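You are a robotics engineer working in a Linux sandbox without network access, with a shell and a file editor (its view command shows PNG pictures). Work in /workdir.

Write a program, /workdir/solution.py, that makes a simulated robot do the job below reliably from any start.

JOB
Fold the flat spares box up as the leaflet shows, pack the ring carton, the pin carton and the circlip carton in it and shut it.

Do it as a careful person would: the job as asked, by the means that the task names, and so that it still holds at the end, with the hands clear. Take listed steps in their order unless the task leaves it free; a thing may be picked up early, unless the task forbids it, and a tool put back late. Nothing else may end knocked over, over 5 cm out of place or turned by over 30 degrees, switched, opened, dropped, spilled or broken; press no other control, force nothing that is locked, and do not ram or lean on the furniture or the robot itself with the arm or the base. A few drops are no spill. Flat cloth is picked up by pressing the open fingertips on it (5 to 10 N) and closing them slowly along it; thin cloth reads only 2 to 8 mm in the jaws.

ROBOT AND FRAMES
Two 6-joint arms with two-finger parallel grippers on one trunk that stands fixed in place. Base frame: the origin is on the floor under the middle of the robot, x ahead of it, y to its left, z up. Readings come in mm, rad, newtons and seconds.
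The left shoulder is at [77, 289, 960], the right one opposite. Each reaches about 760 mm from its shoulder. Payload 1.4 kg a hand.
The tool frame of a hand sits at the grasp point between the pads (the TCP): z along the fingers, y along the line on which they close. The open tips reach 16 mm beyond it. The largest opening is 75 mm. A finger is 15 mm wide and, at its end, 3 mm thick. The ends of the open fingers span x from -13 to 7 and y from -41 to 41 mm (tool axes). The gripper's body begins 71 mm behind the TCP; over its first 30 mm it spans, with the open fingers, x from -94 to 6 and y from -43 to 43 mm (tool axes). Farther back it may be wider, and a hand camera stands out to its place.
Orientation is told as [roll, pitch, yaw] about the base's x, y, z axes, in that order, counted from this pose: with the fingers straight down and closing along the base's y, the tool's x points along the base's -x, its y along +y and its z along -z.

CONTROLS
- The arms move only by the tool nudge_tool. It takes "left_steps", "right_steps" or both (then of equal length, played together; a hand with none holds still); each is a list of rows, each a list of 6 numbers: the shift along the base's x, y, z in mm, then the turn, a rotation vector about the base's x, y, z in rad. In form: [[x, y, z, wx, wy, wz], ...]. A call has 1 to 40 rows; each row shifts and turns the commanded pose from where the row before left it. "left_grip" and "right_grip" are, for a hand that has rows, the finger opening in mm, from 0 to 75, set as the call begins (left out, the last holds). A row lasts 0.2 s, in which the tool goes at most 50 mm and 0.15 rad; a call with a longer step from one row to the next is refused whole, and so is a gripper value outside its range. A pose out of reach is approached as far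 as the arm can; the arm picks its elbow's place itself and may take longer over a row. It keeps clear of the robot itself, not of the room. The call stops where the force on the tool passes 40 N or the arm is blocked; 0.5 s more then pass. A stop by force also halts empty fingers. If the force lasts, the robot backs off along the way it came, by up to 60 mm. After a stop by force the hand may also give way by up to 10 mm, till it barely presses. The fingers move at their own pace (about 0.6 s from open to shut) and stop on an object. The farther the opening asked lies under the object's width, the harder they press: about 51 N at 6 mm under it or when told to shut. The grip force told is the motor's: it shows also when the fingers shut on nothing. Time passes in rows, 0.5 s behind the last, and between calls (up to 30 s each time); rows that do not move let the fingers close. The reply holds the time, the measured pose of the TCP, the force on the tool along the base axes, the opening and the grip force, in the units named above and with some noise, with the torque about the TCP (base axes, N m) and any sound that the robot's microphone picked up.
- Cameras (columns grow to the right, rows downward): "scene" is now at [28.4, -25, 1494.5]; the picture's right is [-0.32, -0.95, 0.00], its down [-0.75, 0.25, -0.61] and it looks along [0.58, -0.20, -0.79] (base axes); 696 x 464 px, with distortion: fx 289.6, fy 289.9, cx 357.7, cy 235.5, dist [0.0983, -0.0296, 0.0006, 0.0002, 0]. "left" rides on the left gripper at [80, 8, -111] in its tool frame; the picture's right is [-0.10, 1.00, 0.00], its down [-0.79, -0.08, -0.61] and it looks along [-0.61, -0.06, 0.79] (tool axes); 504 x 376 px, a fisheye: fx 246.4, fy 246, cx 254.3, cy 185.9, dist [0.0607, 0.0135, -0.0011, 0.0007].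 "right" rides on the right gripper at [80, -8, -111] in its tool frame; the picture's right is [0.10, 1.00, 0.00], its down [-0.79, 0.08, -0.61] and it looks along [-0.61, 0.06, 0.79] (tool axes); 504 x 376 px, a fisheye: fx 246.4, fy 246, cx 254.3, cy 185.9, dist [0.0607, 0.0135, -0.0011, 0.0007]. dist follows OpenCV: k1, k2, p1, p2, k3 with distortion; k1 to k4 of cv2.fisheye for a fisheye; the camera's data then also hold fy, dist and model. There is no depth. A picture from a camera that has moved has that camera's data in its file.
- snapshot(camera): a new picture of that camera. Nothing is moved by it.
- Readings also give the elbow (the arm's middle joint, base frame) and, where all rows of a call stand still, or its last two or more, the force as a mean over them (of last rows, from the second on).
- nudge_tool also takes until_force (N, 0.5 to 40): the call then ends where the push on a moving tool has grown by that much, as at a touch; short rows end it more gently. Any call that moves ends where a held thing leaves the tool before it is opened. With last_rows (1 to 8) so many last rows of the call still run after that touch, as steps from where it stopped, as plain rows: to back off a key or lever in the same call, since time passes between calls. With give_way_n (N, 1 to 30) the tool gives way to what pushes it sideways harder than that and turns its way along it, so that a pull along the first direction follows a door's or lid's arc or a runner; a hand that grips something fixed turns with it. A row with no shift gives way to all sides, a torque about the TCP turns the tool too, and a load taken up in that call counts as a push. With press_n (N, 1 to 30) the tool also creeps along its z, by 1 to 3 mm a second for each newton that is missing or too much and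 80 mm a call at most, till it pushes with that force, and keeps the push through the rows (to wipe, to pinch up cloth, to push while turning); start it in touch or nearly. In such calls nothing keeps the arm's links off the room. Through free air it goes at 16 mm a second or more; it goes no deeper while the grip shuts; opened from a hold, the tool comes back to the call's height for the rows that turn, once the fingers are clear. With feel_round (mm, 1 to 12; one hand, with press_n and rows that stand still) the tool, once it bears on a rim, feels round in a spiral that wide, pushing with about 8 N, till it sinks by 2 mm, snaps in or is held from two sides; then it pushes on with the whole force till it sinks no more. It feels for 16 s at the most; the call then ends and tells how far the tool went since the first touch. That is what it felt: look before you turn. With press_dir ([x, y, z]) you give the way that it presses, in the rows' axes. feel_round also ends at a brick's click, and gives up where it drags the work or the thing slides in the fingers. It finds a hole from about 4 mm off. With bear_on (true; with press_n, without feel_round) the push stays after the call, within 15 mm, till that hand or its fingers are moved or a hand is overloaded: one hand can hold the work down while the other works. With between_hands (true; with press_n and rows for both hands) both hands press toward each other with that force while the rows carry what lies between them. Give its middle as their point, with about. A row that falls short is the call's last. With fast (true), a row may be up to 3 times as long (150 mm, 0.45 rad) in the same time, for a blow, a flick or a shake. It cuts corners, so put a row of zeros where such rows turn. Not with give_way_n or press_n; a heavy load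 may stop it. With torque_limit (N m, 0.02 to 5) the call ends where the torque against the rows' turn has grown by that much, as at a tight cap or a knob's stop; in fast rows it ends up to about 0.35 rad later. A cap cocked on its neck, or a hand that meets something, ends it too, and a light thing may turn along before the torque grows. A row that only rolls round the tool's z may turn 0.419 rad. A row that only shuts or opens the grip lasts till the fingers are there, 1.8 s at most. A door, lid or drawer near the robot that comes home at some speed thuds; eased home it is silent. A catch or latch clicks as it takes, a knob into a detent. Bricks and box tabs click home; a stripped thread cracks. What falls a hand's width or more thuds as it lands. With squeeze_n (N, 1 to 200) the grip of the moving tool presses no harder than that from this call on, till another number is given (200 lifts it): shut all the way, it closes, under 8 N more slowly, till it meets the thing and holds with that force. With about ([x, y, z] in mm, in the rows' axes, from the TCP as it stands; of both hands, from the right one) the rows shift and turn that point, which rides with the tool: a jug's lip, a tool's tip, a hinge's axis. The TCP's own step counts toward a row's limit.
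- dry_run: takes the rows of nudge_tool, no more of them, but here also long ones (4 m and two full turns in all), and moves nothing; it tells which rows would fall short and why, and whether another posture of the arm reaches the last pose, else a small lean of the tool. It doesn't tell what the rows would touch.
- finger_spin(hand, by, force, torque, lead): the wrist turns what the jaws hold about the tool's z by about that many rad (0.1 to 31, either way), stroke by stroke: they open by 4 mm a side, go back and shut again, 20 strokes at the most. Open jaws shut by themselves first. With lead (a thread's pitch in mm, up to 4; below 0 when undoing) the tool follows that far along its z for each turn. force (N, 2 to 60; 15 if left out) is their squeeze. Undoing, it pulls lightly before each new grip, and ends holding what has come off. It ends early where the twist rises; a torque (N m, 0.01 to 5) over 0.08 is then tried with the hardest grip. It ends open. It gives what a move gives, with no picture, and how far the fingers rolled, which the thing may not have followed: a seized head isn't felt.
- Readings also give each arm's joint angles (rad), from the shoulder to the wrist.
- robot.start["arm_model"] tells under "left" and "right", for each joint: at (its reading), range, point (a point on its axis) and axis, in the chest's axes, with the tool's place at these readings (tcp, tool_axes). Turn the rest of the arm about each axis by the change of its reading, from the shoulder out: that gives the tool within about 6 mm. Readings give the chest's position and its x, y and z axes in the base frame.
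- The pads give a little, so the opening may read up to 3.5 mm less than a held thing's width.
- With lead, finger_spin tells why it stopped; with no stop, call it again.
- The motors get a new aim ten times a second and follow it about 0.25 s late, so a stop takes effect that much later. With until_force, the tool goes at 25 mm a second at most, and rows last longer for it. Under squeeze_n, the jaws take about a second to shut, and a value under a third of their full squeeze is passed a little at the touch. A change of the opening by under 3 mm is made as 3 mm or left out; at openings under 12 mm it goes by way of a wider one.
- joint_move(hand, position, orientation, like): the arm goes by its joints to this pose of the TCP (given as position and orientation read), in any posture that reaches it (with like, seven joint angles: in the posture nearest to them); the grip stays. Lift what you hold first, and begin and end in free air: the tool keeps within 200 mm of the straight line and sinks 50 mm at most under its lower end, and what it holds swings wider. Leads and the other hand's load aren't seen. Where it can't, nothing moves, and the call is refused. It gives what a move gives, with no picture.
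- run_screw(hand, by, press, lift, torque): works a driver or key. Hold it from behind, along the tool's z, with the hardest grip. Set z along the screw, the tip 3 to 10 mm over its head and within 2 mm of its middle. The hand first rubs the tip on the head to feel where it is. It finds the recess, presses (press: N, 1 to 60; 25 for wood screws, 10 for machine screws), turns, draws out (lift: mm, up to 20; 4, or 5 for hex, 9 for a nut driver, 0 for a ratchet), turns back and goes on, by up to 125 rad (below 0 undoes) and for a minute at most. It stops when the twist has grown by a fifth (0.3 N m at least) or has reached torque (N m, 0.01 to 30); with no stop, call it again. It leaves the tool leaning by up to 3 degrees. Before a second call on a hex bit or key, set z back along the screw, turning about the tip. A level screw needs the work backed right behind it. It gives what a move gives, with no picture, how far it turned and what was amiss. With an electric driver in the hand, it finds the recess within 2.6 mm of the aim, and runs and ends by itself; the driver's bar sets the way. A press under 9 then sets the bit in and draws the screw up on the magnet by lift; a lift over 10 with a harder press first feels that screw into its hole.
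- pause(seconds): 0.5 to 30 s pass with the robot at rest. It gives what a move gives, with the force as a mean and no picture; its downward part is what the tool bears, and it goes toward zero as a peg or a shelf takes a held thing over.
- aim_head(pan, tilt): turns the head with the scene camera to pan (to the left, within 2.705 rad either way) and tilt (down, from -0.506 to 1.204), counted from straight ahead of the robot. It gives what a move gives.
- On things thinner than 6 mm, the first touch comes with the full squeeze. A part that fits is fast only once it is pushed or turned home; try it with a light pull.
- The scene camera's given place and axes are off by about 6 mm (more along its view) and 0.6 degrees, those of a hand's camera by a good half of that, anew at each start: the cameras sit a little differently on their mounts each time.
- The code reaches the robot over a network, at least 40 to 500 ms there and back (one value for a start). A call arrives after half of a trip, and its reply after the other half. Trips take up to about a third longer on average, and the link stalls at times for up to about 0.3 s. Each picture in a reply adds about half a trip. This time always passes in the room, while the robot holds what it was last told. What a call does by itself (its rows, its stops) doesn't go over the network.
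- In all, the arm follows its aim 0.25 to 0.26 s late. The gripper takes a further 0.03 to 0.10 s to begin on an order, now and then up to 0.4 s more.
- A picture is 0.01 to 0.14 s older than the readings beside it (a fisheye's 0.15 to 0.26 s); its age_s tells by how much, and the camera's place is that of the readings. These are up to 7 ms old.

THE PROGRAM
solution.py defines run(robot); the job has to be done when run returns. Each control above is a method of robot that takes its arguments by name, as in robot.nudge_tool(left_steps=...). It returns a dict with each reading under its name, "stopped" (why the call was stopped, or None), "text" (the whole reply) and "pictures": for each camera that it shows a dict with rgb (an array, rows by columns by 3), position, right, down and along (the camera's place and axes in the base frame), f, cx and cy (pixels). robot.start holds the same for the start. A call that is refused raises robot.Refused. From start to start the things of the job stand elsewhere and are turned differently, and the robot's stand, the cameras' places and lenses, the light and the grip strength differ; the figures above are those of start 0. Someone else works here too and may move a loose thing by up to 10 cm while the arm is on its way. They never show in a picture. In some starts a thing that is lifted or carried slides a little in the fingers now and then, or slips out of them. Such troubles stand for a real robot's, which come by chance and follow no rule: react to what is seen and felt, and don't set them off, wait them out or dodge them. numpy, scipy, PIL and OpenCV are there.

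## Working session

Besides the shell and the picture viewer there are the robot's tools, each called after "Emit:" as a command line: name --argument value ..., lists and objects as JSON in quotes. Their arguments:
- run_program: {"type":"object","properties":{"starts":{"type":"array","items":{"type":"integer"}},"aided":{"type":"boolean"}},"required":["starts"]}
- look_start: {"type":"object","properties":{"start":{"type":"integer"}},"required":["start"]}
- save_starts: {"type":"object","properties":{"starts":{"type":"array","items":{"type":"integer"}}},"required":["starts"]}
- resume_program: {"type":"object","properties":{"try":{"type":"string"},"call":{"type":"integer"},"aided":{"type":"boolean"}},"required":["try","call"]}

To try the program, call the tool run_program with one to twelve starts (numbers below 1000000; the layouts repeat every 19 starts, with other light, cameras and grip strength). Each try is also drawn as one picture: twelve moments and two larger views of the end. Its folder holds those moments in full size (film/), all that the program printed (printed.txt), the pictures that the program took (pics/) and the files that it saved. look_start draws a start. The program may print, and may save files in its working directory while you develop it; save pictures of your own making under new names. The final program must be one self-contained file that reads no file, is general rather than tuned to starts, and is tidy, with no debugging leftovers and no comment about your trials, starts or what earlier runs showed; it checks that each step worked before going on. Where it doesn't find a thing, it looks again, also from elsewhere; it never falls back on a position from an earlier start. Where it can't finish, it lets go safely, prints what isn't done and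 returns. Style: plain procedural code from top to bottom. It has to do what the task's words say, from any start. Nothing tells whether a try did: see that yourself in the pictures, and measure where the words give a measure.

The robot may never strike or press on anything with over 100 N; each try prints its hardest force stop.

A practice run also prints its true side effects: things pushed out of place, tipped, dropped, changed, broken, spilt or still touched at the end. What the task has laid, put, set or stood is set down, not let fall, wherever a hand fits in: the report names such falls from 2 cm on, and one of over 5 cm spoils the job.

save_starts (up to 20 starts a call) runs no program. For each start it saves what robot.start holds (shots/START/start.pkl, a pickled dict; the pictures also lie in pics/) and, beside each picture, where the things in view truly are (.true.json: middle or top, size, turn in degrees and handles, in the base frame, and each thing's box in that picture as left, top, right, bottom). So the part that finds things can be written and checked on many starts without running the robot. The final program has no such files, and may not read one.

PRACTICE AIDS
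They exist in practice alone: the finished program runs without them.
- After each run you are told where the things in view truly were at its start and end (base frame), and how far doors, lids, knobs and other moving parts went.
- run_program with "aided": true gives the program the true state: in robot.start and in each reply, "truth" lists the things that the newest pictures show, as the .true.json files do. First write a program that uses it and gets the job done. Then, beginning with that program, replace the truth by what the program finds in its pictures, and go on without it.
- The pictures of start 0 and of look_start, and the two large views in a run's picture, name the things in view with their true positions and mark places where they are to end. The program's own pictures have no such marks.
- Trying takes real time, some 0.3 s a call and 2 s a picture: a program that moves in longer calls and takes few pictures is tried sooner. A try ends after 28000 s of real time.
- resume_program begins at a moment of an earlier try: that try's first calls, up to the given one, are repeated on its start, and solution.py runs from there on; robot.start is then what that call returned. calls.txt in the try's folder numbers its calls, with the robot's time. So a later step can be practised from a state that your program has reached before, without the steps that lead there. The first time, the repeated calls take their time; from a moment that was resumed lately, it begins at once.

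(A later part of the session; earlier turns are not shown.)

```bash
cd /workdir; ls; wc -l src/*.py dev/*.py; cat build.py; cat p
```

```text
build.py
dev
p
pics
runs
shots
solution.py
src
start0
   287 src/a_base.py
   163 src/b_state.py
   253 src/c_vision.py
   155 src/d_motion.py
    79 src/e_survey.py
   280 src/f_plan.py
   222 src/g_fold.py
    98 src/z_dev.py
    18 dev/common.py
    40 dev/errfit.py
    40 dev/exp1.py
    35 dev/exp2.py
    23 dev/exp3.py
    18 dev/fing.py
    61 dev/flatfit.py
    37 dev/geo.py
    32 dev/kin.py
    21 dev/lagfit.py
   936 dev/lib.py
    14 dev/offline.py
    15 dev/rect.py
    16 dev/refine.py
    41 dev/sil.py
    25 dev/stiff.py
    13 dev/top.py
    32 dev/x1.py
    37 dev/x2.py
    29 dev/x3.py
    18 dev/x4.py
  3038 total
#!/usr/bin/env python3
"""build.py EXPERIMENT [RUN LABEL]: joins src/*.py and a dev script into solution.py"""
import sys,glob,base64,pickle
parts=[f for f in sorted(glob.glob('/workdir/src/[a-y]_*.py'))]
s=''.join(open(f).read() for f in parts)
if sys.argv[1]!='final':
    res='None'
    if len(sys.argv)>2:
        d=glob.glob(f'/workdir/runs/{int(sys.argv[2]):03d}_*')[0]
        b=open(f'{d}/ckpt_{sys.argv[3]}.pkl','rb').read()
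        res=repr((sys.argv[4] if len(sys.argv)>4 else sys.argv[3],base64.b64encode(b).decode())); print('resume',d.split('/')[-1],'call',pickle.loads(b)[0])
    s+='\n\nRESUME = '+res+'\n'+open('/workdir/src/z_dev.py').read()+open('/workdir/dev/common.py').read()+'\n\n'+open(f'/workdir/dev/{sys.argv[1]}.py').read()
open('/workdir/solution.py','w').write(s.rstrip()+'\n')
compile(s,'solution.py','exec')
#!/bin/bash
d=$(ls -d /workdir/runs/${1:-*}* | tail -1); echo $d; grep -v '^$' $d/out.txt | cut -c1-${2:-230}
```

```bash
cd /workdir; cat src/a_base.py src/b_state.py
```

```text
"""Folds a flat mailer box, packs three cartons in it and shuts it.

Lengths are in mm and angles in rad unless a name says otherwise. A pose is a
pair (position, rotation matrix) in the robot's base frame. The box frame has
its origin in the middle of the floor panel, u along the creases of the front
and back walls, v toward the lid and w up.
"""
from types import SimpleNamespace

import cv2
import numpy as np
from scipy.spatial.transform import Rotation

HANDS = ("left", "right")
OTHER = {"left": "right", "right": "left"}
EX, EY, EZ = np.eye(3)
DOWN = np.diag([-1.0, 1.0, -1.0])
DEG = np.pi / 180


class Failed(Exception):
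    """A step of the job could not be done."""


# ---------------------------------------------------------------- geometry

def unit(v):
    v = np.asarray(v, float)
    return v / np.maximum(np.linalg.norm(v, axis=-1, keepdims=True), 1e-12)


def turn(rotvec):
    return Rotation.from_rotvec(rotvec).as_matrix()


def turn_between(start, end):
    return Rotation.from_matrix(end @ np.swapaxes(start, -1, -2)).as_rotvec()


def spin(axis, angle):
    """Rotation matrices about base axis 0, 1 or 2."""
    angle = np.asarray(angle, float)
    i, j = (axis + 1) % 3, (axis + 2) % 3
    m = np.zeros(angle.shape + (3, 3))
    m[..., axis, axis] = 1
    m[..., i, i] = m[..., j, j] = np.cos(angle)
    m[..., j, i] = np.sin(angle)
    m[..., i, j] = -np.sin(angle)
    return m


def place(pose, points):
    return np.asarray(points, float) @ pose[1].T + pose[0]


def local(pose, points):
    return (np.asarray(points, float) - pose[0]) @ pose[1]


def wrap(angle):
    return (angle + np.pi) % (2 * np.pi) - np.pi


def project(lens, pose, points):
    """Pixels of base-frame points for a camera at pose."""
    q = local(pose, points)
    d = lens["dist"]
    if lens["model"] == "fisheye":
        r = np.hypot(q[..., 0], q[..., 1])
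        angle = np.minimum(np.arctan2(r, q[..., 2]), 1.9)
        t = angle ** 2
        scale = angle * (1 + t * (d[0] + t * (d[1] + t * (d[2] + t * d[3])))) / np.maximum(r, 1e-9)
        x, y = q[..., 0] * scale, q[..., 1] * scale
    else:
        depth = np.maximum(q[..., 2], 1.0)
        a, b = q[..., 0] / depth, q[..., 1] / depth
        t = np.minimum(a * a + b * b, 3.0)
        k = 1 + t * (d[0] + t * (d[1] + t * d[4]))
        x = a * k + 2 * d[2] * a * b + d[3] * (t + 2 * a * a)
        y = b * k + 2 * d[3] * a * b + d[2] * (t + 2 * b * b)
    return np.stack([lens["f"] * x + lens["cx"], lens["fy"] * y + lens["cy"]], -1)


def told_pose(picture):
    u, _, vt = np.linalg.svd(np.array([picture[k] for k in ("right", "down", "along")], float).T)
    return np.array(picture["position"], float), u @ vt


# ---------------------------------------------------------------- the arms

ARM_BASE = {"left": np.array([60.0, 300.0, 960.0]), "right": np.array([60.0, -300.0, 960.0])}
SHOULDER, UPPER_ARM, WRIST_DROP = 20.0, 264.0, 74.0
FOREARM = np.array([245.0, 0.0, 60.0])
WRIST_IN_TOOL = np.array([-44.0, 0.0, -166.3])
JOINT_LOW = np.array([-2.5, -1.536, 0.035, -1.536, -1.536, -2.059])
JOINT_HIGH = np.array([2.5, 2.059, 3.054, 1.536, 1.536, 2.059])
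LINK_MASS = np.array([1.3, 0.95, 0.45, 0.4, 0.75])


def chain(hand, q):
    """Tool position and rotation, and a point on and the axis of each joint."""
    q = np.asarray(q, float)
    yaw = spin(2, q[..., 0])
    fore = q[..., 1] + q[..., 2] - np.pi / 2
    pitch = yaw @ spin(1, fore + q[..., 3] - np.pi / 2)
    side = pitch @ spin(0, q[..., 4])
    rot = side @ spin(2, q[..., 5]) @ DOWN
    shoulder = ARM_BASE[hand] + yaw[..., 0] * SHOULDER
    elbow = shoulder + (yaw @ spin(1, q[..., 1]))[..., 2] * UPPER_ARM
    knuckle = elbow + yaw @ spin(1, fore) @ FOREARM
    wrist = knuckle - pitch[..., 2] * WRIST_DROP
    points = np.stack([ARM_BASE[hand] + 0 * wrist, shoulder, elbow, knuckle, wrist, wrist], -2)
    axes = np.stack([yaw[..., 2], yaw[..., 1], yaw[..., 1], yaw[..., 1], pitch[..., 0], side[..., 2]], -2)
    return wrist - rot @ WRIST_IN_TOOL, rot, points, axes


def solve_joints(hand, position, rot):
    """Joint angles for tool poses, and how far (rad) they stay inside their ranges."""
    wrist = position + rot @ WRIST_IN_TOOL - ARM_BASE[hand]
    q0 = np.arctan2(wrist[..., 1], wrist[..., 0])
    m = spin(2, -q0) @ rot @ DOWN
    q4 = -np.arcsin(np.clip(m[..., 1, 2], -1, 1))
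    pitch = np.arctan2(m[..., 0, 2], m[..., 2, 2])
    q5 = np.arctan2(m[..., 1, 0], m[..., 1, 1])
    r = np.hypot(wrist[..., 0], wrist[..., 1]) - SHOULDER + WRIST_DROP * np.sin(pitch)
    z = wrist[..., 2] + WRIST_DROP * np.cos(pitch)
    fore = np.linalg.norm(FOREARM)
    cos_bend = (r * r + z * z - UPPER_ARM ** 2 - fore ** 2) / (2 * UPPER_ARM * fore)
    bend = np.arccos(np.clip(cos_bend, -1, 1))
    q1 = np.arctan2(r, z) - np.arctan2(fore * np.sin(bend), UPPER_ARM + fore * np.cos(bend))
    q2 = bend + np.arctan2(FOREARM[2], FOREARM[0])
    q = np.stack([q0, q1, q2, pitch - q1 - q2 + np.pi, q4, q5], -1)
    room = np.minimum(q - JOINT_LOW, JOINT_HIGH - q).min(-1)
    return q, np.minimum(room, bend - 0.2 - np.maximum(cos_bend - 1, 0) * 3)


def gravity_load(hand, q):
    """Rough torque (N m) of the arm's weight about each joint."""
    tool, _, points, axes = chain(hand, q)
    ends = np.concatenate([points[..., 1:5, :], (0.75 * points[..., 5, :] + 0.25 * tool)[..., None, :],
                           (0.45 * points[..., 5, :] + 0.55 * tool)[..., None, :]], -2)
    middles = (ends[..., :-1, :] + ends[..., 1:, :]) / 2
    lever = middles[..., None, :, :] - points[..., :, None, :]
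    carried = np.arange(1, 6)[None, :] >= np.arange(6)[:, None]
    moment = (lever * (carried * LINK_MASS)[..., None]).sum(-2)
    return -9.81e-3 * (moment[..., 1] * axes[..., 0] - moment[..., 0] * axes[..., 1])


def twist_matrix(points, axes, at):
    """Shift and turn of the point at for a unit turn about each axis."""
    return np.vstack([np.cross(axes, at - points).T, axes.T])


# The hand, in tool axes. A finger is a claw: rows give z, its x from and to, and its thickness.
FINGER = np.array([[16, -5, 6, 2.5], [8, -11, 6.7, 3.5], [0, -18, 7.3, 6], [-10, -27, 8, 8.5], [-22, -37, 9, 12],
                   [-40, -55, 10.5, 19], [-50, -75, 11.5, 24], [-62, -94, 12, 25]])
TIP = np.array([0.5, 0.0, 16.0])


def finger_points(opening, side):
    z = np.array([16, 12, 8, 4, 0, -5, -10, -16, -22, -28, -34, -40, -45, -50, -56, -62.0])
    back, front, thick = (np.interp(-z, -FINGER[:, 0], FINGER[:, k]) for k in (1, 2, 3))
    return np.array([[x, side * (opening / 2 + y), z[i]] for i in range(len(z))
                     for x in np.linspace(back[i], front[i], 2 + int((front[i] - back[i]) / 25))
                     for y in (0, thick[i])])


def grid_points(xs, ys, zs):
    return np.stack(np.meshgrid(xs, ys, zs), -1).reshape(-1, 3).astype(float)


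PALM = grid_points(np.linspace(-94, 15, 5), np.linspace(-48, 48, 5), [-63, -92])
BARREL = np.array([[-44 + 32 * np.cos(a), 32 * np.sin(a), z]
                   for a in np.arange(8) * np.pi / 4 for z in (-120, -160, -195)])
CAMERA_BODY = np.vstack([grid_points([68, 108], [-25, 25], [-102, -142]), grid_points([15, 40], [-6, 6], [-120])])


def hand_parts(opening):
    return [finger_points(opening, 1), finger_points(opening, -1), PALM, BARREL, CAMERA_BODY]


# ---------------------------------------------------------------- the box

HALF_CARD = 1.5
WALL_U, WALL_V, WALL_H = 96.5, 71.5, 48.1


def mirrored(half):
    return half + [(-u, v) for u, v in half[::-1]]


def box_panels():
    """Name, parent, a point of its crease, the way it extends from there, and its flat outline."""
    panels = [("floor", None, (0, 0), (0, 0), mirrored([(96.5, -71.5), (96.5, 71.5)]))]
    for s, tag in ((-1, "-"), (1, "+")):
        side = [(96.5, -68.3), (144.6, -68.3), (144.6, 68.3), (96.5, 68.3)]
        front = [(99.8, -68.3), (99.8, -126.8), (132, -126.8), (142.7, -107), (142.7, -68.3)]
        back = [(99.8, 68.3), (142.4, 68.3), (142.4, 105), (132.2, 124), (99.8, 124)]
        panels += [("side" + tag, "floor", (s * 96.5, 0), (s, 0), [(s * u, v) for u, v in side]),
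                   ("front ear" + tag, "side" + tag, (0, -68.3), (0, -1), [(s * u, v) for u, v in front]),
                   ("back ear" + tag, "side" + tag, (0, 68.3), (0, 1), [(s * u, v) for u, v in back])]
    panels += [("front", "floor", (0, -71.5), (0, -1), mirrored([(97.8, -119.6), (97.8, -71.5)])),
               ("rim", "front", (0, -119.6), (0, -1), mirrored([(94, -126.6), (94, -119.6)])),
               ("inner", "rim", (0, -126.6), (0, -1), mirrored([(91, -170.6), (94, -126.6)])),
               ("back", "floor", (0, 71.5), (0, 1), mirrored([(96, 71.5), (96, 119.6)])),
               ("lid", "back", (0, 119.6), (0, 1), mirrored([(92, 119.6), (92, 252.6)])),
               ("flap", "lid", (0, 252.6), (0, 1), mirrored([(86, 252.6), (75.5, 292)]))]
    wing = [(92, 127), (104, 130.5), (112, 138.3), (122, 152.3), (131.4, 171), (131.4, 231), (92, 245)]
    for s, tag in ((-1, "-"), (1, "+")):
        panels.append(("wing" + tag, "lid", (s * 92, 0), (s, 0), [(s * u, v) for u, v in wing]))
    names = [p[0] for p in panels]
    made = []
    for name, parent, point, way, outline in panels:
        corners = np.array(outline, float)
        ahead = np.roll(corners, -1, 0) - corners
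        normals = unit(ahead[:, ::-1] * [1, -1])
        normals *= np.sign(((corners - corners.mean(0)) * normals).sum(1))[:, None]
        index = len(made)
        made.append(SimpleNamespace(
            name=name, parent=names.index(parent) if parent else -1, point=np.array([*point, 0.0]),
            way=np.array([*way, 0.0]), axis=np.cross([*way, 0.0], EZ), corners=corners, normals=normals,
            limits=(corners * normals).sum(1),
            line=(made[names.index(parent)].line + [index]) if parent else []))
    return made


PANELS = box_panels()
INDEX = {p.name: i for i, p in enumerate(PANELS)}
TAG = {-1: "-", 1: "+"}
MOVED_BY = np.array([[k in p.line for k in range(1, len(PANELS))] for p in PANELS])


def panel_poses(box, folds):
    """Pose of every panel's flat coordinates; folds has the crease angle of each panel but the floor."""
    poses = [box]
    for panel, angle in zip(PANELS[1:], folds):
        rot = turn(panel.axis * angle)
        parent = poses[panel.parent]
        poses.append((place(parent, panel.point - rot @ panel.point), parent[1] @ rot))
    return poses


def outside(panel, flat_points):
    """How far points of a panel's plane lie outside its outline (below 0: inside)."""
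    return (flat_points[..., :2] @ panel.normals.T - panel.limits).max(-1)


def panel_distance(panel, pose, points):
    q = local(pose, points)
    return np.hypot(np.maximum(outside(panel, q), 0), q[..., 2]) - HALF_CARD


def ray_depths(poses, eye, points, grow=0.0):
    """For each panel, where the rays from eye meet it, as a share of the way to points."""
    depths = np.full((len(PANELS), len(points)), np.inf)
    for k, (panel, pose) in enumerate(zip(PANELS, poses)):
        start = local(pose, eye)
        way = (points - eye) @ pose[1]
        share = -start[2] / np.where(np.abs(way[:, 2]) < 1e-9, 1e-9, way[:, 2])
        hit = (share > 0) & (outside(panel, start + way * share[:, None]) < grow)
        depths[k, hit] = share[hit]
    return depths


def outline_samples(step=5.0):
    """Points on the panels' edges: panel, place, outward normal, and whether the edge is a crease."""
    rows = []
    for k, panel in enumerate(PANELS):
        for a, b, normal in zip(panel.corners, np.roll(panel.corners, -1, 0), panel.normals):
            length = np.linalg.norm(b - a)
            beyond = (a + b) / 2 + 0.5 * normal
            own = k > 0 and outside(PANELS[panel.parent], beyond) < 0
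            if any(c.parent == k and outside(c, beyond) < 0 for c in PANELS) or length < 9:
                continue
            for s in np.linspace(3, length - 3, max(2, int(length / step))):
                p = a + (b - a) * s / length
                if panel.name == "inner" and normal[1] < -0.9:
                    if min(abs(abs(p[0]) - 35.5), abs(abs(p[0]) - 68.5)) < 3:
                        continue
                    p = p - [0, 3.1 * (35.5 < abs(p[0]) < 68.5)]
                rows.append([k, *p, 0, *normal, 0, own])
    rows = np.array(rows)
    return SimpleNamespace(panel=rows[:, 0].astype(int), at=rows[:, 1:4], normal=rows[:, 4:7], crease=rows[:, 7] > 0)


EDGES = outline_samples()

# ---------------------------------------------------------------- what is known
# One Kalman filter holds the box's pose, its crease angles, the head camera's error and, for each
# arm, the errors that lie between its motors' readings and its true hand and camera.

BOX, FOLDS, HEAD = slice(0, 6), slice(6, 20), slice(20, 26)
JOINT_TERMS = 7
ARM_SPREAD = np.concatenate([
    [.015, .015, .015, .04, .04, .04], [.002, .002, .002, .003, .003, .003], [.008] * 6, [.008] * 6,
    [0, .001, .002, .01, .02, .02], [.002, .001, .001, .002, .002, .003], [0, 0, 0, .003, .003, .003],
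    [3, 3, 3, .006, .006, .006], [2.5, 2.5, 2.5, .005, .005, .005]]) + 1e-6
ARM = {hand: slice(26 + i * len(ARM_SPREAD), 26 + (i + 1) * len(ARM_SPREAD)) for i, hand in enumerate(HANDS)}
HOME_JOINTS = np.array([0.0, 0.5, 1.6, 0.8, 0.0, 0.0])
TABLE_GUESS = 740.0
JOINT_LAG = np.array([.007, .006, .016, .016, .014, .013])
LAG_PER_LOAD = np.array([0, .0019, 0, .003, 0, 0])


def told_tool(reply, hand):
    rot = Rotation.from_euler("xyz", reply[hand + "_orientation"]).as_matrix() @ DOWN
    return np.array(reply[hand + "_position"], float), rot


def new_job(robot):
    start = robot.start
    spread = np.concatenate([[1, 1, 15, 1e-4, 1e-4, 1e-2], [1e-3] * 14, [4, 4, 6, .008, .008, .008],
                             ARM_SPREAD, ARM_SPREAD])
    job = SimpleNamespace(robot=robot, x=np.zeros(len(spread)), cov=np.diag(spread ** 2), arms={}, reply=start,
                          obstacles={}, leaflet=(EX, 2000.0))
    job.x[2] = TABLE_GUESS + HALF_CARD
    for hand in HANDS:
        tool = told_tool(start, hand)
        camera = told_pose(start["pictures"][hand])
        q = solve_joints(hand, *tool)[0]
        job.arms[hand] = SimpleNamespace(
            q=q, aim=q.copy(), way=np.zeros(6), opening=start[hand + "_grip_width"], lost=0.001,
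            mount=(local(tool, camera[0]), tool[1].T @ camera[1]), lag_scale=np.ones(6), holds=None)
    return job


def box_pose(x):
    return x[:3].copy(), spin(2, x[5]) @ spin(1, x[4]) @ spin(0, x[3])


def fold(job, name):
    return job.x[FOLDS][INDEX[name] - 1]


def expect(job, name, angle, spread):
    """Tells the filter that a crease has been moved."""
    i = FOLDS.start + INDEX[name] - 1
    job.x[i] = angle
    job.cov[i, :] = job.cov[:, i] = 0
    job.cov[i, i] = spread ** 2


def loosen(job, shift=0.0, folds=0.0):
    """Tells the filter that the box may have slid and its creases may have crept."""
    i = np.array([0, 1, 5])
    job.cov[i, i] += (shift * np.array([1, 1, 1 / 120])) ** 2
    i = np.arange(FOLDS.start, FOLDS.stop)
    job.cov[i, i] += (folds * (job.x[FOLDS] > 3 * DEG)) ** 2


def joint_terms(hand, q, way):
    """What each joint's error is made of: a constant, a wandering rest, runout, sag and play."""
    load = gravity_load(hand, q)
    one = np.ones_like(load)
    return np.stack([one, one, np.sin(q - HOME_JOINTS), np.cos(q - HOME_JOINTS) - 1,
                     load - [0, 7, 5, 0.4, 0, 0], way * one, np.tanh(load / 0.05)], -2)


def arm_errors(job, hand):
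    values = job.x[ARM[hand]].reshape(-1, 6)
    return values[:JOINT_TERMS], values[JOINT_TERMS], values[JOINT_TERMS + 1]


def true_chain(job, hand, q, way):
    joints, foot, _ = arm_errors(job, hand)
    position, rot, points, axes = chain(hand, q + (joint_terms(hand, q, way) * joints).sum(-2))
    lean = (ARM_BASE[hand] + foot[:3], turn(foot[3:]))
    return (place(lean, position - ARM_BASE[hand]), lean[1] @ rot,
            place(lean, points - ARM_BASE[hand]), axes @ lean[1].T)


def tool_pose(job, hand):
    arm = job.arms[hand]
    return true_chain(job, hand, arm.q, arm.way)[:2]


def tip_place(job, hand, tip=TIP):
    return place(tool_pose(job, hand), tip)


def motor_joints(job, hand, position, rot):
    """The joint readings at which the true hand has these poses, and their room to the joints' ends."""
    joints, foot, _ = arm_errors(job, hand)
    lean = (ARM_BASE[hand] + foot[:3], turn(foot[3:]))
    true, room = solve_joints(hand, local(lean, position) + ARM_BASE[hand], lean[1].T @ rot)
    q = true - joints[0]
    q = true - (joint_terms(hand, q, 0.0) * joints).sum(-2)
    slack = np.minimum(np.minimum(q - JOINT_LOW, JOINT_HIGH - q).min(-1), q[..., 2] - 0.44)
    return q, np.where(room < -0.1, room, slack)


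def camera_mount(job, hand):
    mount, error = job.arms[hand].mount, arm_errors(job, hand)[2]
    return mount[0] + error[:3], turn(error[3:]) @ mount[1]


def camera_state(job, name, picture):
    """The camera's true pose, and how a change of the filter's state shifts and turns it."""
    told = told_pose(picture)
    slope = np.zeros((6, len(job.x)))
    if name == "scene":
        error = job.x[HEAD]
        slope[:, HEAD] = np.kron(np.eye(2), told[1])
        return (place(told, error[:3]), told[1] @ turn(error[3:])), slope
    arm = job.arms[name]
    rot = told[1] @ arm.mount[1].T
    q = solve_joints(name, told[0] - rot @ arm.mount[0], rot)[0]
    position, rot, points, axes = true_chain(job, name, q, arm.way)
    mount = camera_mount(job, name)
    eye = place((position, rot), mount[0])
    twist = twist_matrix(points, axes, eye)
    foot = np.hstack([np.eye(6)[:, :3], twist_matrix(ARM_BASE[name], np.eye(3), eye)])
    slope[:, ARM[name]] = np.hstack([twist * term for term in joint_terms(name, q, arm.way)]
                                    + [foot, np.kron(np.eye(2), rot)])
    return (eye, rot @ mount[1]), slope


def absorb(job, slope, prior, change, posterior):
    """Takes into the filter what a fit found out about the quantities slope @ state."""
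    gain = np.linalg.solve(prior, slope @ job.cov).T
    job.x = job.x + gain @ change
    job.cov = job.cov - gain @ (prior - posterior) @ gain.T
    job.cov = (job.cov + job.cov.T) / 2


def take_reply(job, reply):
    job.reply = reply
    for hand in HANDS:
        arm = job.arms[hand]
        q = solve_joints(hand, *told_tool(reply, hand))[0]
        keep = np.exp(-np.linalg.norm(q - arm.q) ** 1.5 / 0.8)
        i = np.arange(6, 12) + ARM[hand].start
        job.x[i] *= keep
        job.cov[i, :] *= keep
        job.cov[:, i] *= keep
        job.cov[i, i] += (1 - keep ** 2) * ARM_SPREAD[6:12] ** 2
        arm.q, arm.opening = q, reply[hand + "_grip_width"]


def arm_shapes(job, hand):
    """Point clouds whose hulls cover the hand and the arm's links."""
    arm = job.arms[hand]
    position, rot, points, _ = true_chain(job, hand, arm.q, arm.way)
    ball = unit(grid_points([-1, 0, 1], [-1, 0, 1], [-1, 0, 1]))
    links = [np.concatenate([a + (b - a) * s + ball * radius for s in np.linspace(0, 1, 4)])
             for a, b, radius in ((points[0] - [0, 0, 60], points[1], 60), (points[1], points[2], 58),
                                  (points[2], points[3], 62), (points[3], points[4], 62))]
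    return [place((position, rot), part) for part in hand_parts(arm.opening)] + links
```

```bash
cd /workdir; cat src/c_vision.py src/d_motion.py
```

```text
# ---------------------------------------------------------------- seeing the box

SHELF = grid_points(np.linspace(20, 165, 4), np.linspace(-420, 420, 9), [860, 900])


def take_picture(job, name):
    return job.robot.snapshot(camera=name)["pictures"][name]


def colour_maps(picture):
    """Warmth (log of red over blue) and log brightness."""
    rgb = cv2.GaussianBlur(picture["rgb"].astype(np.float32), (0, 0), 0.7) + 6
    return np.log(rgb[..., 0] / rgb[..., 2]), np.log(rgb.mean(2))


def sample(image, pixels, beyond=np.nan):
    pixels = np.asarray(pixels, np.float32)
    flat = pixels.reshape(-1, pixels.shape[-2], 2) if pixels.ndim > 2 else pixels[None]
    if flat.size == 0:
        return np.zeros(pixels.shape[:-1], np.float32)
    values = cv2.remap(image, flat, None, cv2.INTER_LINEAR, borderMode=cv2.BORDER_CONSTANT, borderValue=beyond)
    return values.reshape(pixels.shape[:-1] + image.shape[2:])


def robot_mask(job, name, picture, camera):
    """1 where the robot may hide the scene, or the lens gives no picture."""
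    mask = np.zeros(picture["rgb"].shape[:2], np.uint8)
    shapes = [SHELF] if name == "scene" else []
    for hand in HANDS:
        parts = arm_shapes(job, hand)
        shapes += parts[:3] if hand == name else parts
    for points in shapes:
        points = points[unit(local(camera, points))[:, 2] > (0.3 if name == "scene" else 0.05)]
        if len(points) > 2:
            cv2.fillConvexPoly(mask, cv2.convexHull(project(picture, camera, points).round().astype(np.int32)), 1)
    if name != "scene":
        rows, columns = np.indices(mask.shape)
        mask[np.hypot(columns - picture["cx"], rows - picture["cy"]) > 1.13 * picture["f"]] = 1
    size = 5 if name == "scene" else 9
    return cv2.dilate(mask, np.ones((size, size), np.uint8)).astype(np.float32)


def new_view(job, name, picture):
    camera, slope = camera_state(job, name, picture)
    warmth, light = colour_maps(picture)
    return SimpleNamespace(name=name, picture=picture, camera=camera, slope=slope, warmth=warmth, light=light,
                           mask=robot_mask(job, name, picture, camera), card=None)


def shifted_camera(camera, change):
    return camera[0] + change[:3], turn(change[3:]) @ camera[1]


def visible_edges(view, camera, poses, chosen=None):
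    """Where the panels' edges lie in the picture, and whether card or background lies beyond them."""
    pick = np.arange(len(EDGES.panel)) if chosen is None else np.flatnonzero(chosen[EDGES.panel])
    panel, crease = EDGES.panel[pick], EDGES.crease[pick]
    rots = np.array([p[1] for p in poses])[panel]
    points = np.array([p[0] for p in poses])[panel] + np.einsum("nij,nj->ni", rots, EDGES.at[pick])
    outward = np.einsum("nij,nj->ni", rots, EDGES.normal[pick])
    along = np.cross(rots[..., 2], outward)
    ray = unit(points - camera[0])
    facing = -(ray * rots[..., 2]).sum(1)
    across = unit(np.cross(along, ray))
    across *= np.sign((across * outward).sum(1))[:, None]
    points = points + HALF_CARD * np.where(crease[:, None], across, rots[..., 2] * np.sign(facing)[:, None])
    pixels = project(view.picture, camera, points)
    gradient = np.stack([project(view.picture, camera, points + e) - pixels for e in np.eye(3)], -1)
    normal = unit(np.einsum("nij,nj->ni", gradient, along)[:, ::-1] * [1, -1])
    scale = np.einsum("ni,nij,nj->n", normal, gradient, across)
    normal *= np.sign(scale)[:, None]
    scale = np.maximum(np.abs(scale), 0.05)
    rows = np.arange(len(pick))
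    depths = ray_depths(poses, camera[0], points - across * 1.0, 1.0)
    depths[panel, rows] = np.inf
    distance = np.linalg.norm(points - camera[0], axis=1)
    seen = depths.min(0) > 1 - 5 / distance
    depths = ray_depths(poses, camera[0], points + across * (1.5 + 2.5 / scale)[:, None])
    depths[panel, rows] = np.inf
    backed = np.isfinite(depths.min(0))
    seen &= ~(backed & (crease | (depths.min(0) < 1 + 7 / distance)))
    seen &= (sample(view.mask, pixels, 1.0) < 0.5) & (local(camera, points)[:, 2] > 20)
    seen &= np.abs(facing) * scale * 35 > 3
    return SimpleNamespace(panel=panel[seen], points=points[seen], pixels=pixels[seen], normal=normal[seen],
                           scale=scale[seen], backed=backed[seen],
                           gradient=np.einsum("ni,nij->nj", normal, gradient)[seen])


def card_warmth(view, edges):
    inside = sample(view.warmth, edges.pixels - 5 * edges.normal)
    inside = inside[np.isfinite(inside)]
    return float(np.clip(np.percentile(inside, 75), 0.22, 0.75)) if len(inside) > 10 else 0.45


def edge_strength(view, edges, reach):
    """How much each place along the edges' normals looks like the edge of card."""
    offsets = np.arange(-reach - 2.5, reach + 2.6, 0.5)
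    pixels = edges.pixels[:, None] + edges.normal[:, None] * offsets[:, None]
    warmth, light = sample(view.warmth, pixels), sample(view.light, pixels)
    free = sample(view.mask, pixels, 1.0) < 0.5
    cooler = warmth[:, 3:-7] - warmth[:, 7:-3]
    darker = light[:, 3:-7] - light[:, 7:-3]
    on_card = warmth[:, :-10] > view.card - 0.2
    off_card = warmth[:, 10:] < view.card - 0.17
    silhouette = (np.maximum(cooler, 0) + 0.6 * np.abs(darker)) * np.where(off_card, 1.0, 0.3)
    inner = np.maximum(darker, -0.7 * darker) * np.where(off_card, 0.3, 1.0)
    strength = np.where(edges.backed[:, None], inner, silhouette) * (on_card & free[:, :-10] & free[:, 10:])
    return offsets[5:-5], np.nan_to_num(strength)


def strongest(offsets, strength, spread, least):
    """For each profile the offset of the best peak near its middle, and whether there is one."""
    padded = np.pad(strength, ((0, 0), (2, 2)))
    peaks = (strength >= padded[:, 1:-3]) & (strength >= padded[:, 3:-1]) & (strength > least)
    score = peaks * np.minimum(strength, 0.35) * np.exp(-0.5 * (offsets / spread[:, None]) ** 2)
    best = score.argmax(1)
    rows = np.arange(len(best))
    near = np.stack([padded[rows, best + k] for k in range(5)], 1)
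    near = np.maximum(near - 0.5 * near[:, 2:3], 1e-9)
    return offsets[best] + 0.5 * (near @ np.arange(-2, 3)) / near.sum(1), score[rows, best] > 0.1 * least


def edge_slopes(edges, camera, poses):
    """Pixels by which each edge moves outward for a unit change of box pose, creases and camera pose."""
    g = edges.gradient
    origin, rot = poses[0]
    yaw = unit(rot[:, 0] * [1, 1, 0])
    axes = np.array([yaw, np.cross(EZ, yaw), EZ])
    pivots = np.array([place(pose, p.point) for pose, p in zip(poses[1:], PANELS[1:])])
    creases = np.array([pose[1] @ p.axis for pose, p in zip(poses[1:], PANELS[1:])])
    folds = np.einsum("nkj,nj->nk", np.cross(creases, edges.points[:, None] - pivots), g) * MOVED_BY[edges.panel]
    return np.hstack([g, np.cross(edges.points - origin, g) @ axes.T, folds,
                      -g, -np.cross(edges.points - camera[0], g)])


def fit_box(job, view):
    """Fits the box's edges to one picture. Returns the fit; absorb_fit takes it into the filter."""
    slope = np.vstack([np.eye(len(job.x))[:20], view.slope])
    jitter = [0.3] * 3 + [0.0005 if view.name == "scene" else 0.0012] * 3
    prior = slope @ job.cov @ slope.T + np.diag(np.r_[[1e-12] * 20, np.square(jitter)])
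    weight = np.linalg.inv(prior)
    change, posterior, share, count = np.zeros(26), prior, 0.0, 0
    for shrink in (1.0, 0.7, 0.5, 0.3, 0.18, 0.1, 0.05, 0.0, 0.0):
        state = job.x[:20] + change[:20]
        camera = shifted_camera(view.camera, change[20:])
        poses = panel_poses(box_pose(state), state[FOLDS])
        edges = visible_edges(view, camera, poses)
        if len(edges.panel) < 8:
            break
        view.card = card_warmth(view, edges)
        slopes = edge_slopes(edges, camera, poses)
        noise = np.hypot(0.45, 0.5 * edges.scale)
        doubt = np.sqrt(np.maximum(np.einsum("ni,ij,nj->n", slopes, shrink ** 2 * prior + posterior * (shrink < 1),
                                             slopes), 0))
        spread = np.minimum(np.hypot(doubt, 1.5 * noise), 22)
        found, ok = strongest(*edge_strength(view, edges, np.ceil(2.2 * spread.max())), spread, 0.05)
        step = np.zeros(26)
        for width in (1.5, 1.0, 0.6, 0.4):
            miss = found - slopes @ step
            tolerance = np.hypot(width * np.minimum(doubt, 22), 1.3 * noise)
            trust = ok * np.where(edges.backed, 0.5, 1.0) / (1 + (miss / tolerance) ** 2) ** 2
            trust = trust / (2.0 * np.hypot(noise, 0.25 * shrink * doubt)) ** 2
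            posterior = np.linalg.inv(weight + slopes.T @ (slopes * trust[:, None]))
            step = posterior @ (slopes.T @ (trust * found) - weight @ change)
        change = change + step
        good = ok & (np.abs(found - slopes @ step) < 2.5 * noise)
        count, share = int(good.sum()), good[~edges.backed].sum() / max((~edges.backed).sum(), 1)
    return SimpleNamespace(slope=slope, prior=prior, change=change, posterior=posterior, share=share, count=count)


def absorb_fit(job, fit):
    absorb(job, fit.slope, fit.prior, fit.change, fit.posterior)


def finger_outline(opening):
    """Points on the fingers' outline as their own camera sees it, with the edges' directions and outsides."""
    rows = []
    for side in (1, -1):
        for z in np.arange(13.0, -10, -2):
            back, front = (np.interp(-z, -FINGER[:, 0], FINGER[:, k]) for k in (1, 2))
            thick = 3 + 0.05 * (16 - z) + 0.003 * (16 - z) ** 2
            rows.append([back, side * opening / 2, z, 0.8, 0, 1, 0, -side, 0])
            rows.append([front, side * (opening / 2 + thick), z, -0.08, -side * 0.15, 1, 0, side, 0])
        for y in (1.0, 1.4, 1.8):
            rows.append([6, side * (opening / 2 + y), 16, 0, 1, 0, 0, 0, 1])
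    rows = np.array(rows)
    return rows[:, :3], rows[:, 3:6], rows[:, 6:]


def fit_fingers(job, hand, picture):
    """Finds how the hand's camera sits on its mount from where it sees the open fingers."""
    points, along, away = finger_outline(job.arms[hand].opening)
    light = np.exp(colour_maps(picture)[1])
    slope = np.eye(len(job.x))[ARM[hand]][-6:]
    prior = slope @ job.cov @ slope.T
    weight = np.linalg.inv(prior)
    change = np.zeros(6)
    for spread in (7.0, 5.0, 3.0, 2.0, 1.5, 1.5):
        camera = shifted_camera(camera_mount(job, hand), change)
        pixels = project(picture, camera, points)
        gradient = np.stack([project(picture, camera, points + e) - pixels for e in np.eye(3)], -1)
        normal = unit(np.einsum("nij,nj->ni", gradient, along)[:, ::-1] * [1, -1])
        normal *= np.sign(np.einsum("ni,nij,nj->n", normal, gradient, away))[:, None]
        g = np.einsum("ni,nij->nj", normal, gradient)
        offsets = np.arange(-2.5 * spread - 1, 2.5 * spread + 1.1, 0.5)
        profile = sample(light, pixels[:, None] + normal[:, None] * offsets[:, None])
        rise = (profile[:, 4:] - profile[:, :-4]) / 150 * (profile[:, :-4] < 120)
        found, ok = strongest(offsets[2:-2], np.nan_to_num(rise), np.full(len(points), spread), 0.1)
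        slopes = np.hstack([-g, -np.cross(points - camera[0], g)])
        step = np.zeros(6)
        for tolerance in (spread, spread / 2):
            trust = ok / (1 + ((found - slopes @ step) / tolerance) ** 2) ** 2 / 0.8 ** 2
            posterior = np.linalg.inv(weight + slopes.T @ (slopes * trust[:, None]))
            step = posterior @ (slopes.T @ (trust * found) - weight @ change)
        change = change + step
    share = (ok & (np.abs(found) < 1.2)).mean()
    if share > 0.7:
        absorb(job, slope, prior, change, posterior)
    return share > 0.7


def table_map(view, origin, size, step, image, height):
    """An image of the view laid on the level plane at height; rows run along x and columns along y."""
    x, y = np.meshgrid(origin[0] + step * np.arange(size[0]), origin[1] + step * np.arange(size[1]), indexing="ij")
    points = np.stack([x, y, np.full(x.shape, height)], -1)
    pixels = project(view.picture, view.camera, points)
    seen = (sample(view.mask, pixels, 1.0) < 0.5) & (unit(local(view.camera, points))[..., 2] > 0.35)
    return np.nan_to_num(sample(image, pixels, 0.0)), seen


def find_blank(job, view):
    """Searches the whole table for the flat blank. Returns how well it matches, and x, y and yaw."""
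    step, half = 5.0, 66
    origin = np.array([100.0, -500.0]) - half * step
    size = (140 + 2 * half, 210 + 2 * half)
    warmth, seen = table_map(view, origin, size, step, view.warmth, job.x[2])
    light = table_map(view, origin, size, step, view.light, job.x[2])[0]
    grey = np.median(view.warmth)
    card = np.clip((warmth - grey - 0.22) / 0.1, -1, 1)
    card = np.where(light < np.median(view.light) - 0.45, -1, card) * seen
    best = (-1.0, 0, 0, 0)
    for yaw in np.arange(0, 360, 4) * DEG:
        shape = np.zeros((2 * half + 1,) * 2, np.uint8)
        for panel in PANELS:
            corners = panel.corners @ spin(2, yaw)[:2, :2].T / step + half
            cv2.fillConvexPoly(shape, (corners[:, ::-1] * 16).round().astype(np.int32), 1, shift=4)
        ring = cv2.dilate(shape, np.ones((11, 11), np.uint8)) - shape
        pattern = (shape / shape.sum() - ring / ring.sum()).astype(np.float32) / 2
        _, score, _, (j, i) = cv2.minMaxLoc(cv2.matchTemplate(card.astype(np.float32), pattern, cv2.TM_CCORR))
        best = max(best, (score, *(origin + step * (np.array([i, j]) + half)), yaw))
    return best


# ---------------------------------------------------------------- moving

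ROW_SHIFT, ROW_TURN = 46.0, 0.14


def joint_lag(job, hand, q):
    """How far each joint stays behind its aim through friction."""
    return (JOINT_LAG + LAG_PER_LOAD * np.abs(gravity_load(hand, q))) * job.arms[hand].lag_scale


def lead_joints(job, hand, path, offset=0.0):
    """Aims that make the joints follow path in spite of their friction, and the way each last went."""
    arm = job.arms[hand]
    lag = joint_lag(job, hand, path)
    play = arm_errors(job, hand)[0][5]
    before, way = arm.q + play * arm.way, arm.way.copy()
    aims = []
    for q, dead, push in zip(path, lag, offset + 0 * path):
        way = np.clip(way + (q - before) / 0.0015, -1, 1)
        aims.append(q + way * (dead - play) + push)
        before = q
    return np.array(aims), way


def rows_for(hand, aims):
    """Splits each step between aims so that no row is too long. Returns the number of rows for each step."""
    position, rot = chain(hand, aims)[:2]
    shift = np.linalg.norm(np.diff(position, axis=0), axis=1)
    angle = np.linalg.norm(turn_between(rot[:-1], rot[1:]), axis=1)
    return np.maximum(np.ceil(np.maximum(shift / ROW_SHIFT, angle / ROW_TURN) * 1.04), 1).astype(int)


def send(job, aims, grips=None, rest=0, **options):
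    """Plays joint aims (the same number for each hand named). Returns why it stopped early, or None."""
    aims = {hand: np.vstack([job.arms[hand].aim, a, np.repeat(a[-1:], rest, 0)]) for hand, a in aims.items()}
    parts = np.max([rows_for(hand, a) for hand, a in aims.items()], 0)
    times = np.r_[0, np.concatenate([k + np.arange(1, n + 1) / n for k, n in enumerate(parts)])]
    aims = {hand: np.stack([np.interp(times, np.arange(len(a)), a[:, j]) for j in range(6)], 1)
            for hand, a in aims.items()}
    for first in range(0, len(times) - 1, 40):
        call = dict(options)
        for hand, a in aims.items():
            position, rot = chain(hand, a[first:first + 41])[:2]
            rows = np.hstack([np.diff(position, axis=0), turn_between(rot[:-1], rot[1:])])
            call[hand + "_steps"] = rows.round(6).tolist()
            if first == 0 and grips and grips.get(hand) is not None:
                call[hand + "_grip"] = float(grips[hand])
            job.arms[hand].aim = a[first:first + 41][-1]
        reply = job.robot.nudge_tool(**call)
        take_reply(job, reply)
        if reply["stopped"] or "out of reach" in reply["text"]:
            for hand in aims:
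                job.arms[hand].aim, job.arms[hand].lost = job.arms[hand].q.copy(), 0.03
            return reply["stopped"] or "out of reach"
    return None


def follow(job, paths, grips=None, rest=0, free=False, pushes=None, **options):
    """Moves true hands through poses, one for each row. With free, nothing touches them at the end."""
    aims, ways, starts = {}, {}, {}
    for hand, (positions, rots) in paths.items():
        q, room = motor_joints(job, hand, positions, rots)
        if room.min() < -0.03:
            raise Failed(f"the {hand} hand cannot reach where it is needed")
        offset = push_offset(hand, q, pushes[hand]) if pushes and hand in pushes else 0.0
        aims[hand], ways[hand] = lead_joints(job, hand, q, offset)
        aims[hand] = np.clip(aims[hand], JOINT_LOW + 0.005, JOINT_HIGH - 0.005)
        starts[hand] = np.vstack([job.arms[hand].q, q])
    stopped = send(job, aims, grips, rest, **options)
    for hand in paths:
        job.arms[hand].way = ways[hand]
        if free and not stopped:
            learn_lag(job, hand, starts[hand])
    return stopped


def learn_lag(job, hand, path):
    """After a free move, corrects the aim that the robot is thought to hold, by where the joints came to rest."""
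    arm = job.arms[hand]
    went = np.array([(path[-1] - path[k]) * arm.way for k in range(max(len(path) - 4, 0), len(path) - 1)]).max(0)
    clear = went > 0.006 + 2 * (arm.lost > 0.01) * JOINT_LAG
    lag = joint_lag(job, hand, arm.q)
    miss = (arm.aim - arm.q - arm.way * lag) * clear
    gain = arm.lost ** 2 / (arm.lost ** 2 + 0.003 ** 2)
    arm.aim = arm.aim - gain * miss
    arm.lag_scale = np.clip(arm.lag_scale + 0.08 * (1 - gain) * miss * arm.way / lag, 0.6, 1.6)
    arm.lost = np.hypot(np.sqrt(1 - gain * clear) * arm.lost, 0.0005)


JOINT_STIFFNESS = np.array([80.0, 80.0, 80.0, 10.0, 10.0, 10.0])


def push_offset(hand, q, forces):
    """How far beyond q the joints have to be aimed for the fingertips to press with these forces (N)."""
    position, rot, points, axes = chain(hand, q)
    lever = np.cross(axes, (position + rot @ TIP)[..., None, :] - points) / 1000
    return (lever * np.asarray(forces, float)[..., None, :]).sum(-1) / JOINT_STIFFNESS


def line(start, end, step=25.0, tip=TIP, rows=None):
    """Poses from start (left out) to end that move the point tip along a straight line."""
    a, b = place(start, tip), place(end, tip)
    rotvec = turn_between(start[1], end[1])
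    rows = rows or int(max(np.linalg.norm(b - a) / step, np.linalg.norm(rotvec) / min(step / 220, 0.11))) + 1
    share = np.arange(1, rows + 1)[:, None] / rows
    rots = turn(share * rotvec) @ start[1]
    return a + share * (b - a) - rots @ tip, rots


def at_tip(point, rot, tip=TIP):
    return np.asarray(point, float) - rot @ tip, rot


def joined(*paths):
    return np.concatenate([p[0] for p in paths]), np.concatenate([p[1] for p in paths])


def settle(job, hand, pose, tip=TIP, within=1.2, tries=4):
    """Corrects a free hand till the point tip is where pose puts it."""
    for _ in range(tries):
        if np.linalg.norm(tip_place(job, hand, tip) - place(pose, tip)) < within:
            break
        follow(job, {hand: line(tool_pose(job, hand), pose, tip=tip, rows=1)}, free=True)


def slide(job, hand, pose, step=25.0, grip=None, tip=TIP, free=True, **options):
    return follow(job, {hand: line(tool_pose(job, hand), pose, step, tip)}, {hand: grip}, free=free, **options)


def swing(job, goals, grips=None, rest=0):
    """Moves hands by their joints to true poses."""
    ends = {hand: motor_joints(job, hand, *pose)[0] for hand, pose in goals.items()}
    rows = max(int(max(np.abs(q - job.arms[hand].q).max() / 0.11,
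                       np.linalg.norm(goals[hand][0] - tool_pose(job, hand)[0]) / 38)) for hand, q in ends.items()) + 2
    share = np.sin(np.arange(1, rows + 1)[:, None] / rows * 1.2) / np.sin(1.2)
    paths = {hand: true_chain(job, hand, job.arms[hand].q + share * (q - job.arms[hand].q), 0.0)[:2]
             for hand, q in ends.items()}
    return follow(job, paths, grips, rest, free=True)


def hand_rotation(heading, lean, lean_heading=None):
    """The fingers' tips lean toward lean_heading; upright, the camera looks toward heading."""
    lean_heading = heading if lean_heading is None else lean_heading
    return spin(2, lean_heading) @ spin(1, -np.asarray(lean)) @ spin(2, heading - np.asarray(lean_heading)) @ DOWN


def bearing(hand, point):
    return np.arctan2(point[1] - ARM_BASE[hand][1], point[0] - ARM_BASE[hand][0])


def park_pose(hand):
    side = np.sign(ARM_BASE[hand][1])
    return np.array([290.0, side * 450, 985.0]), hand_rotation(side * 0.55, 0.15)
```

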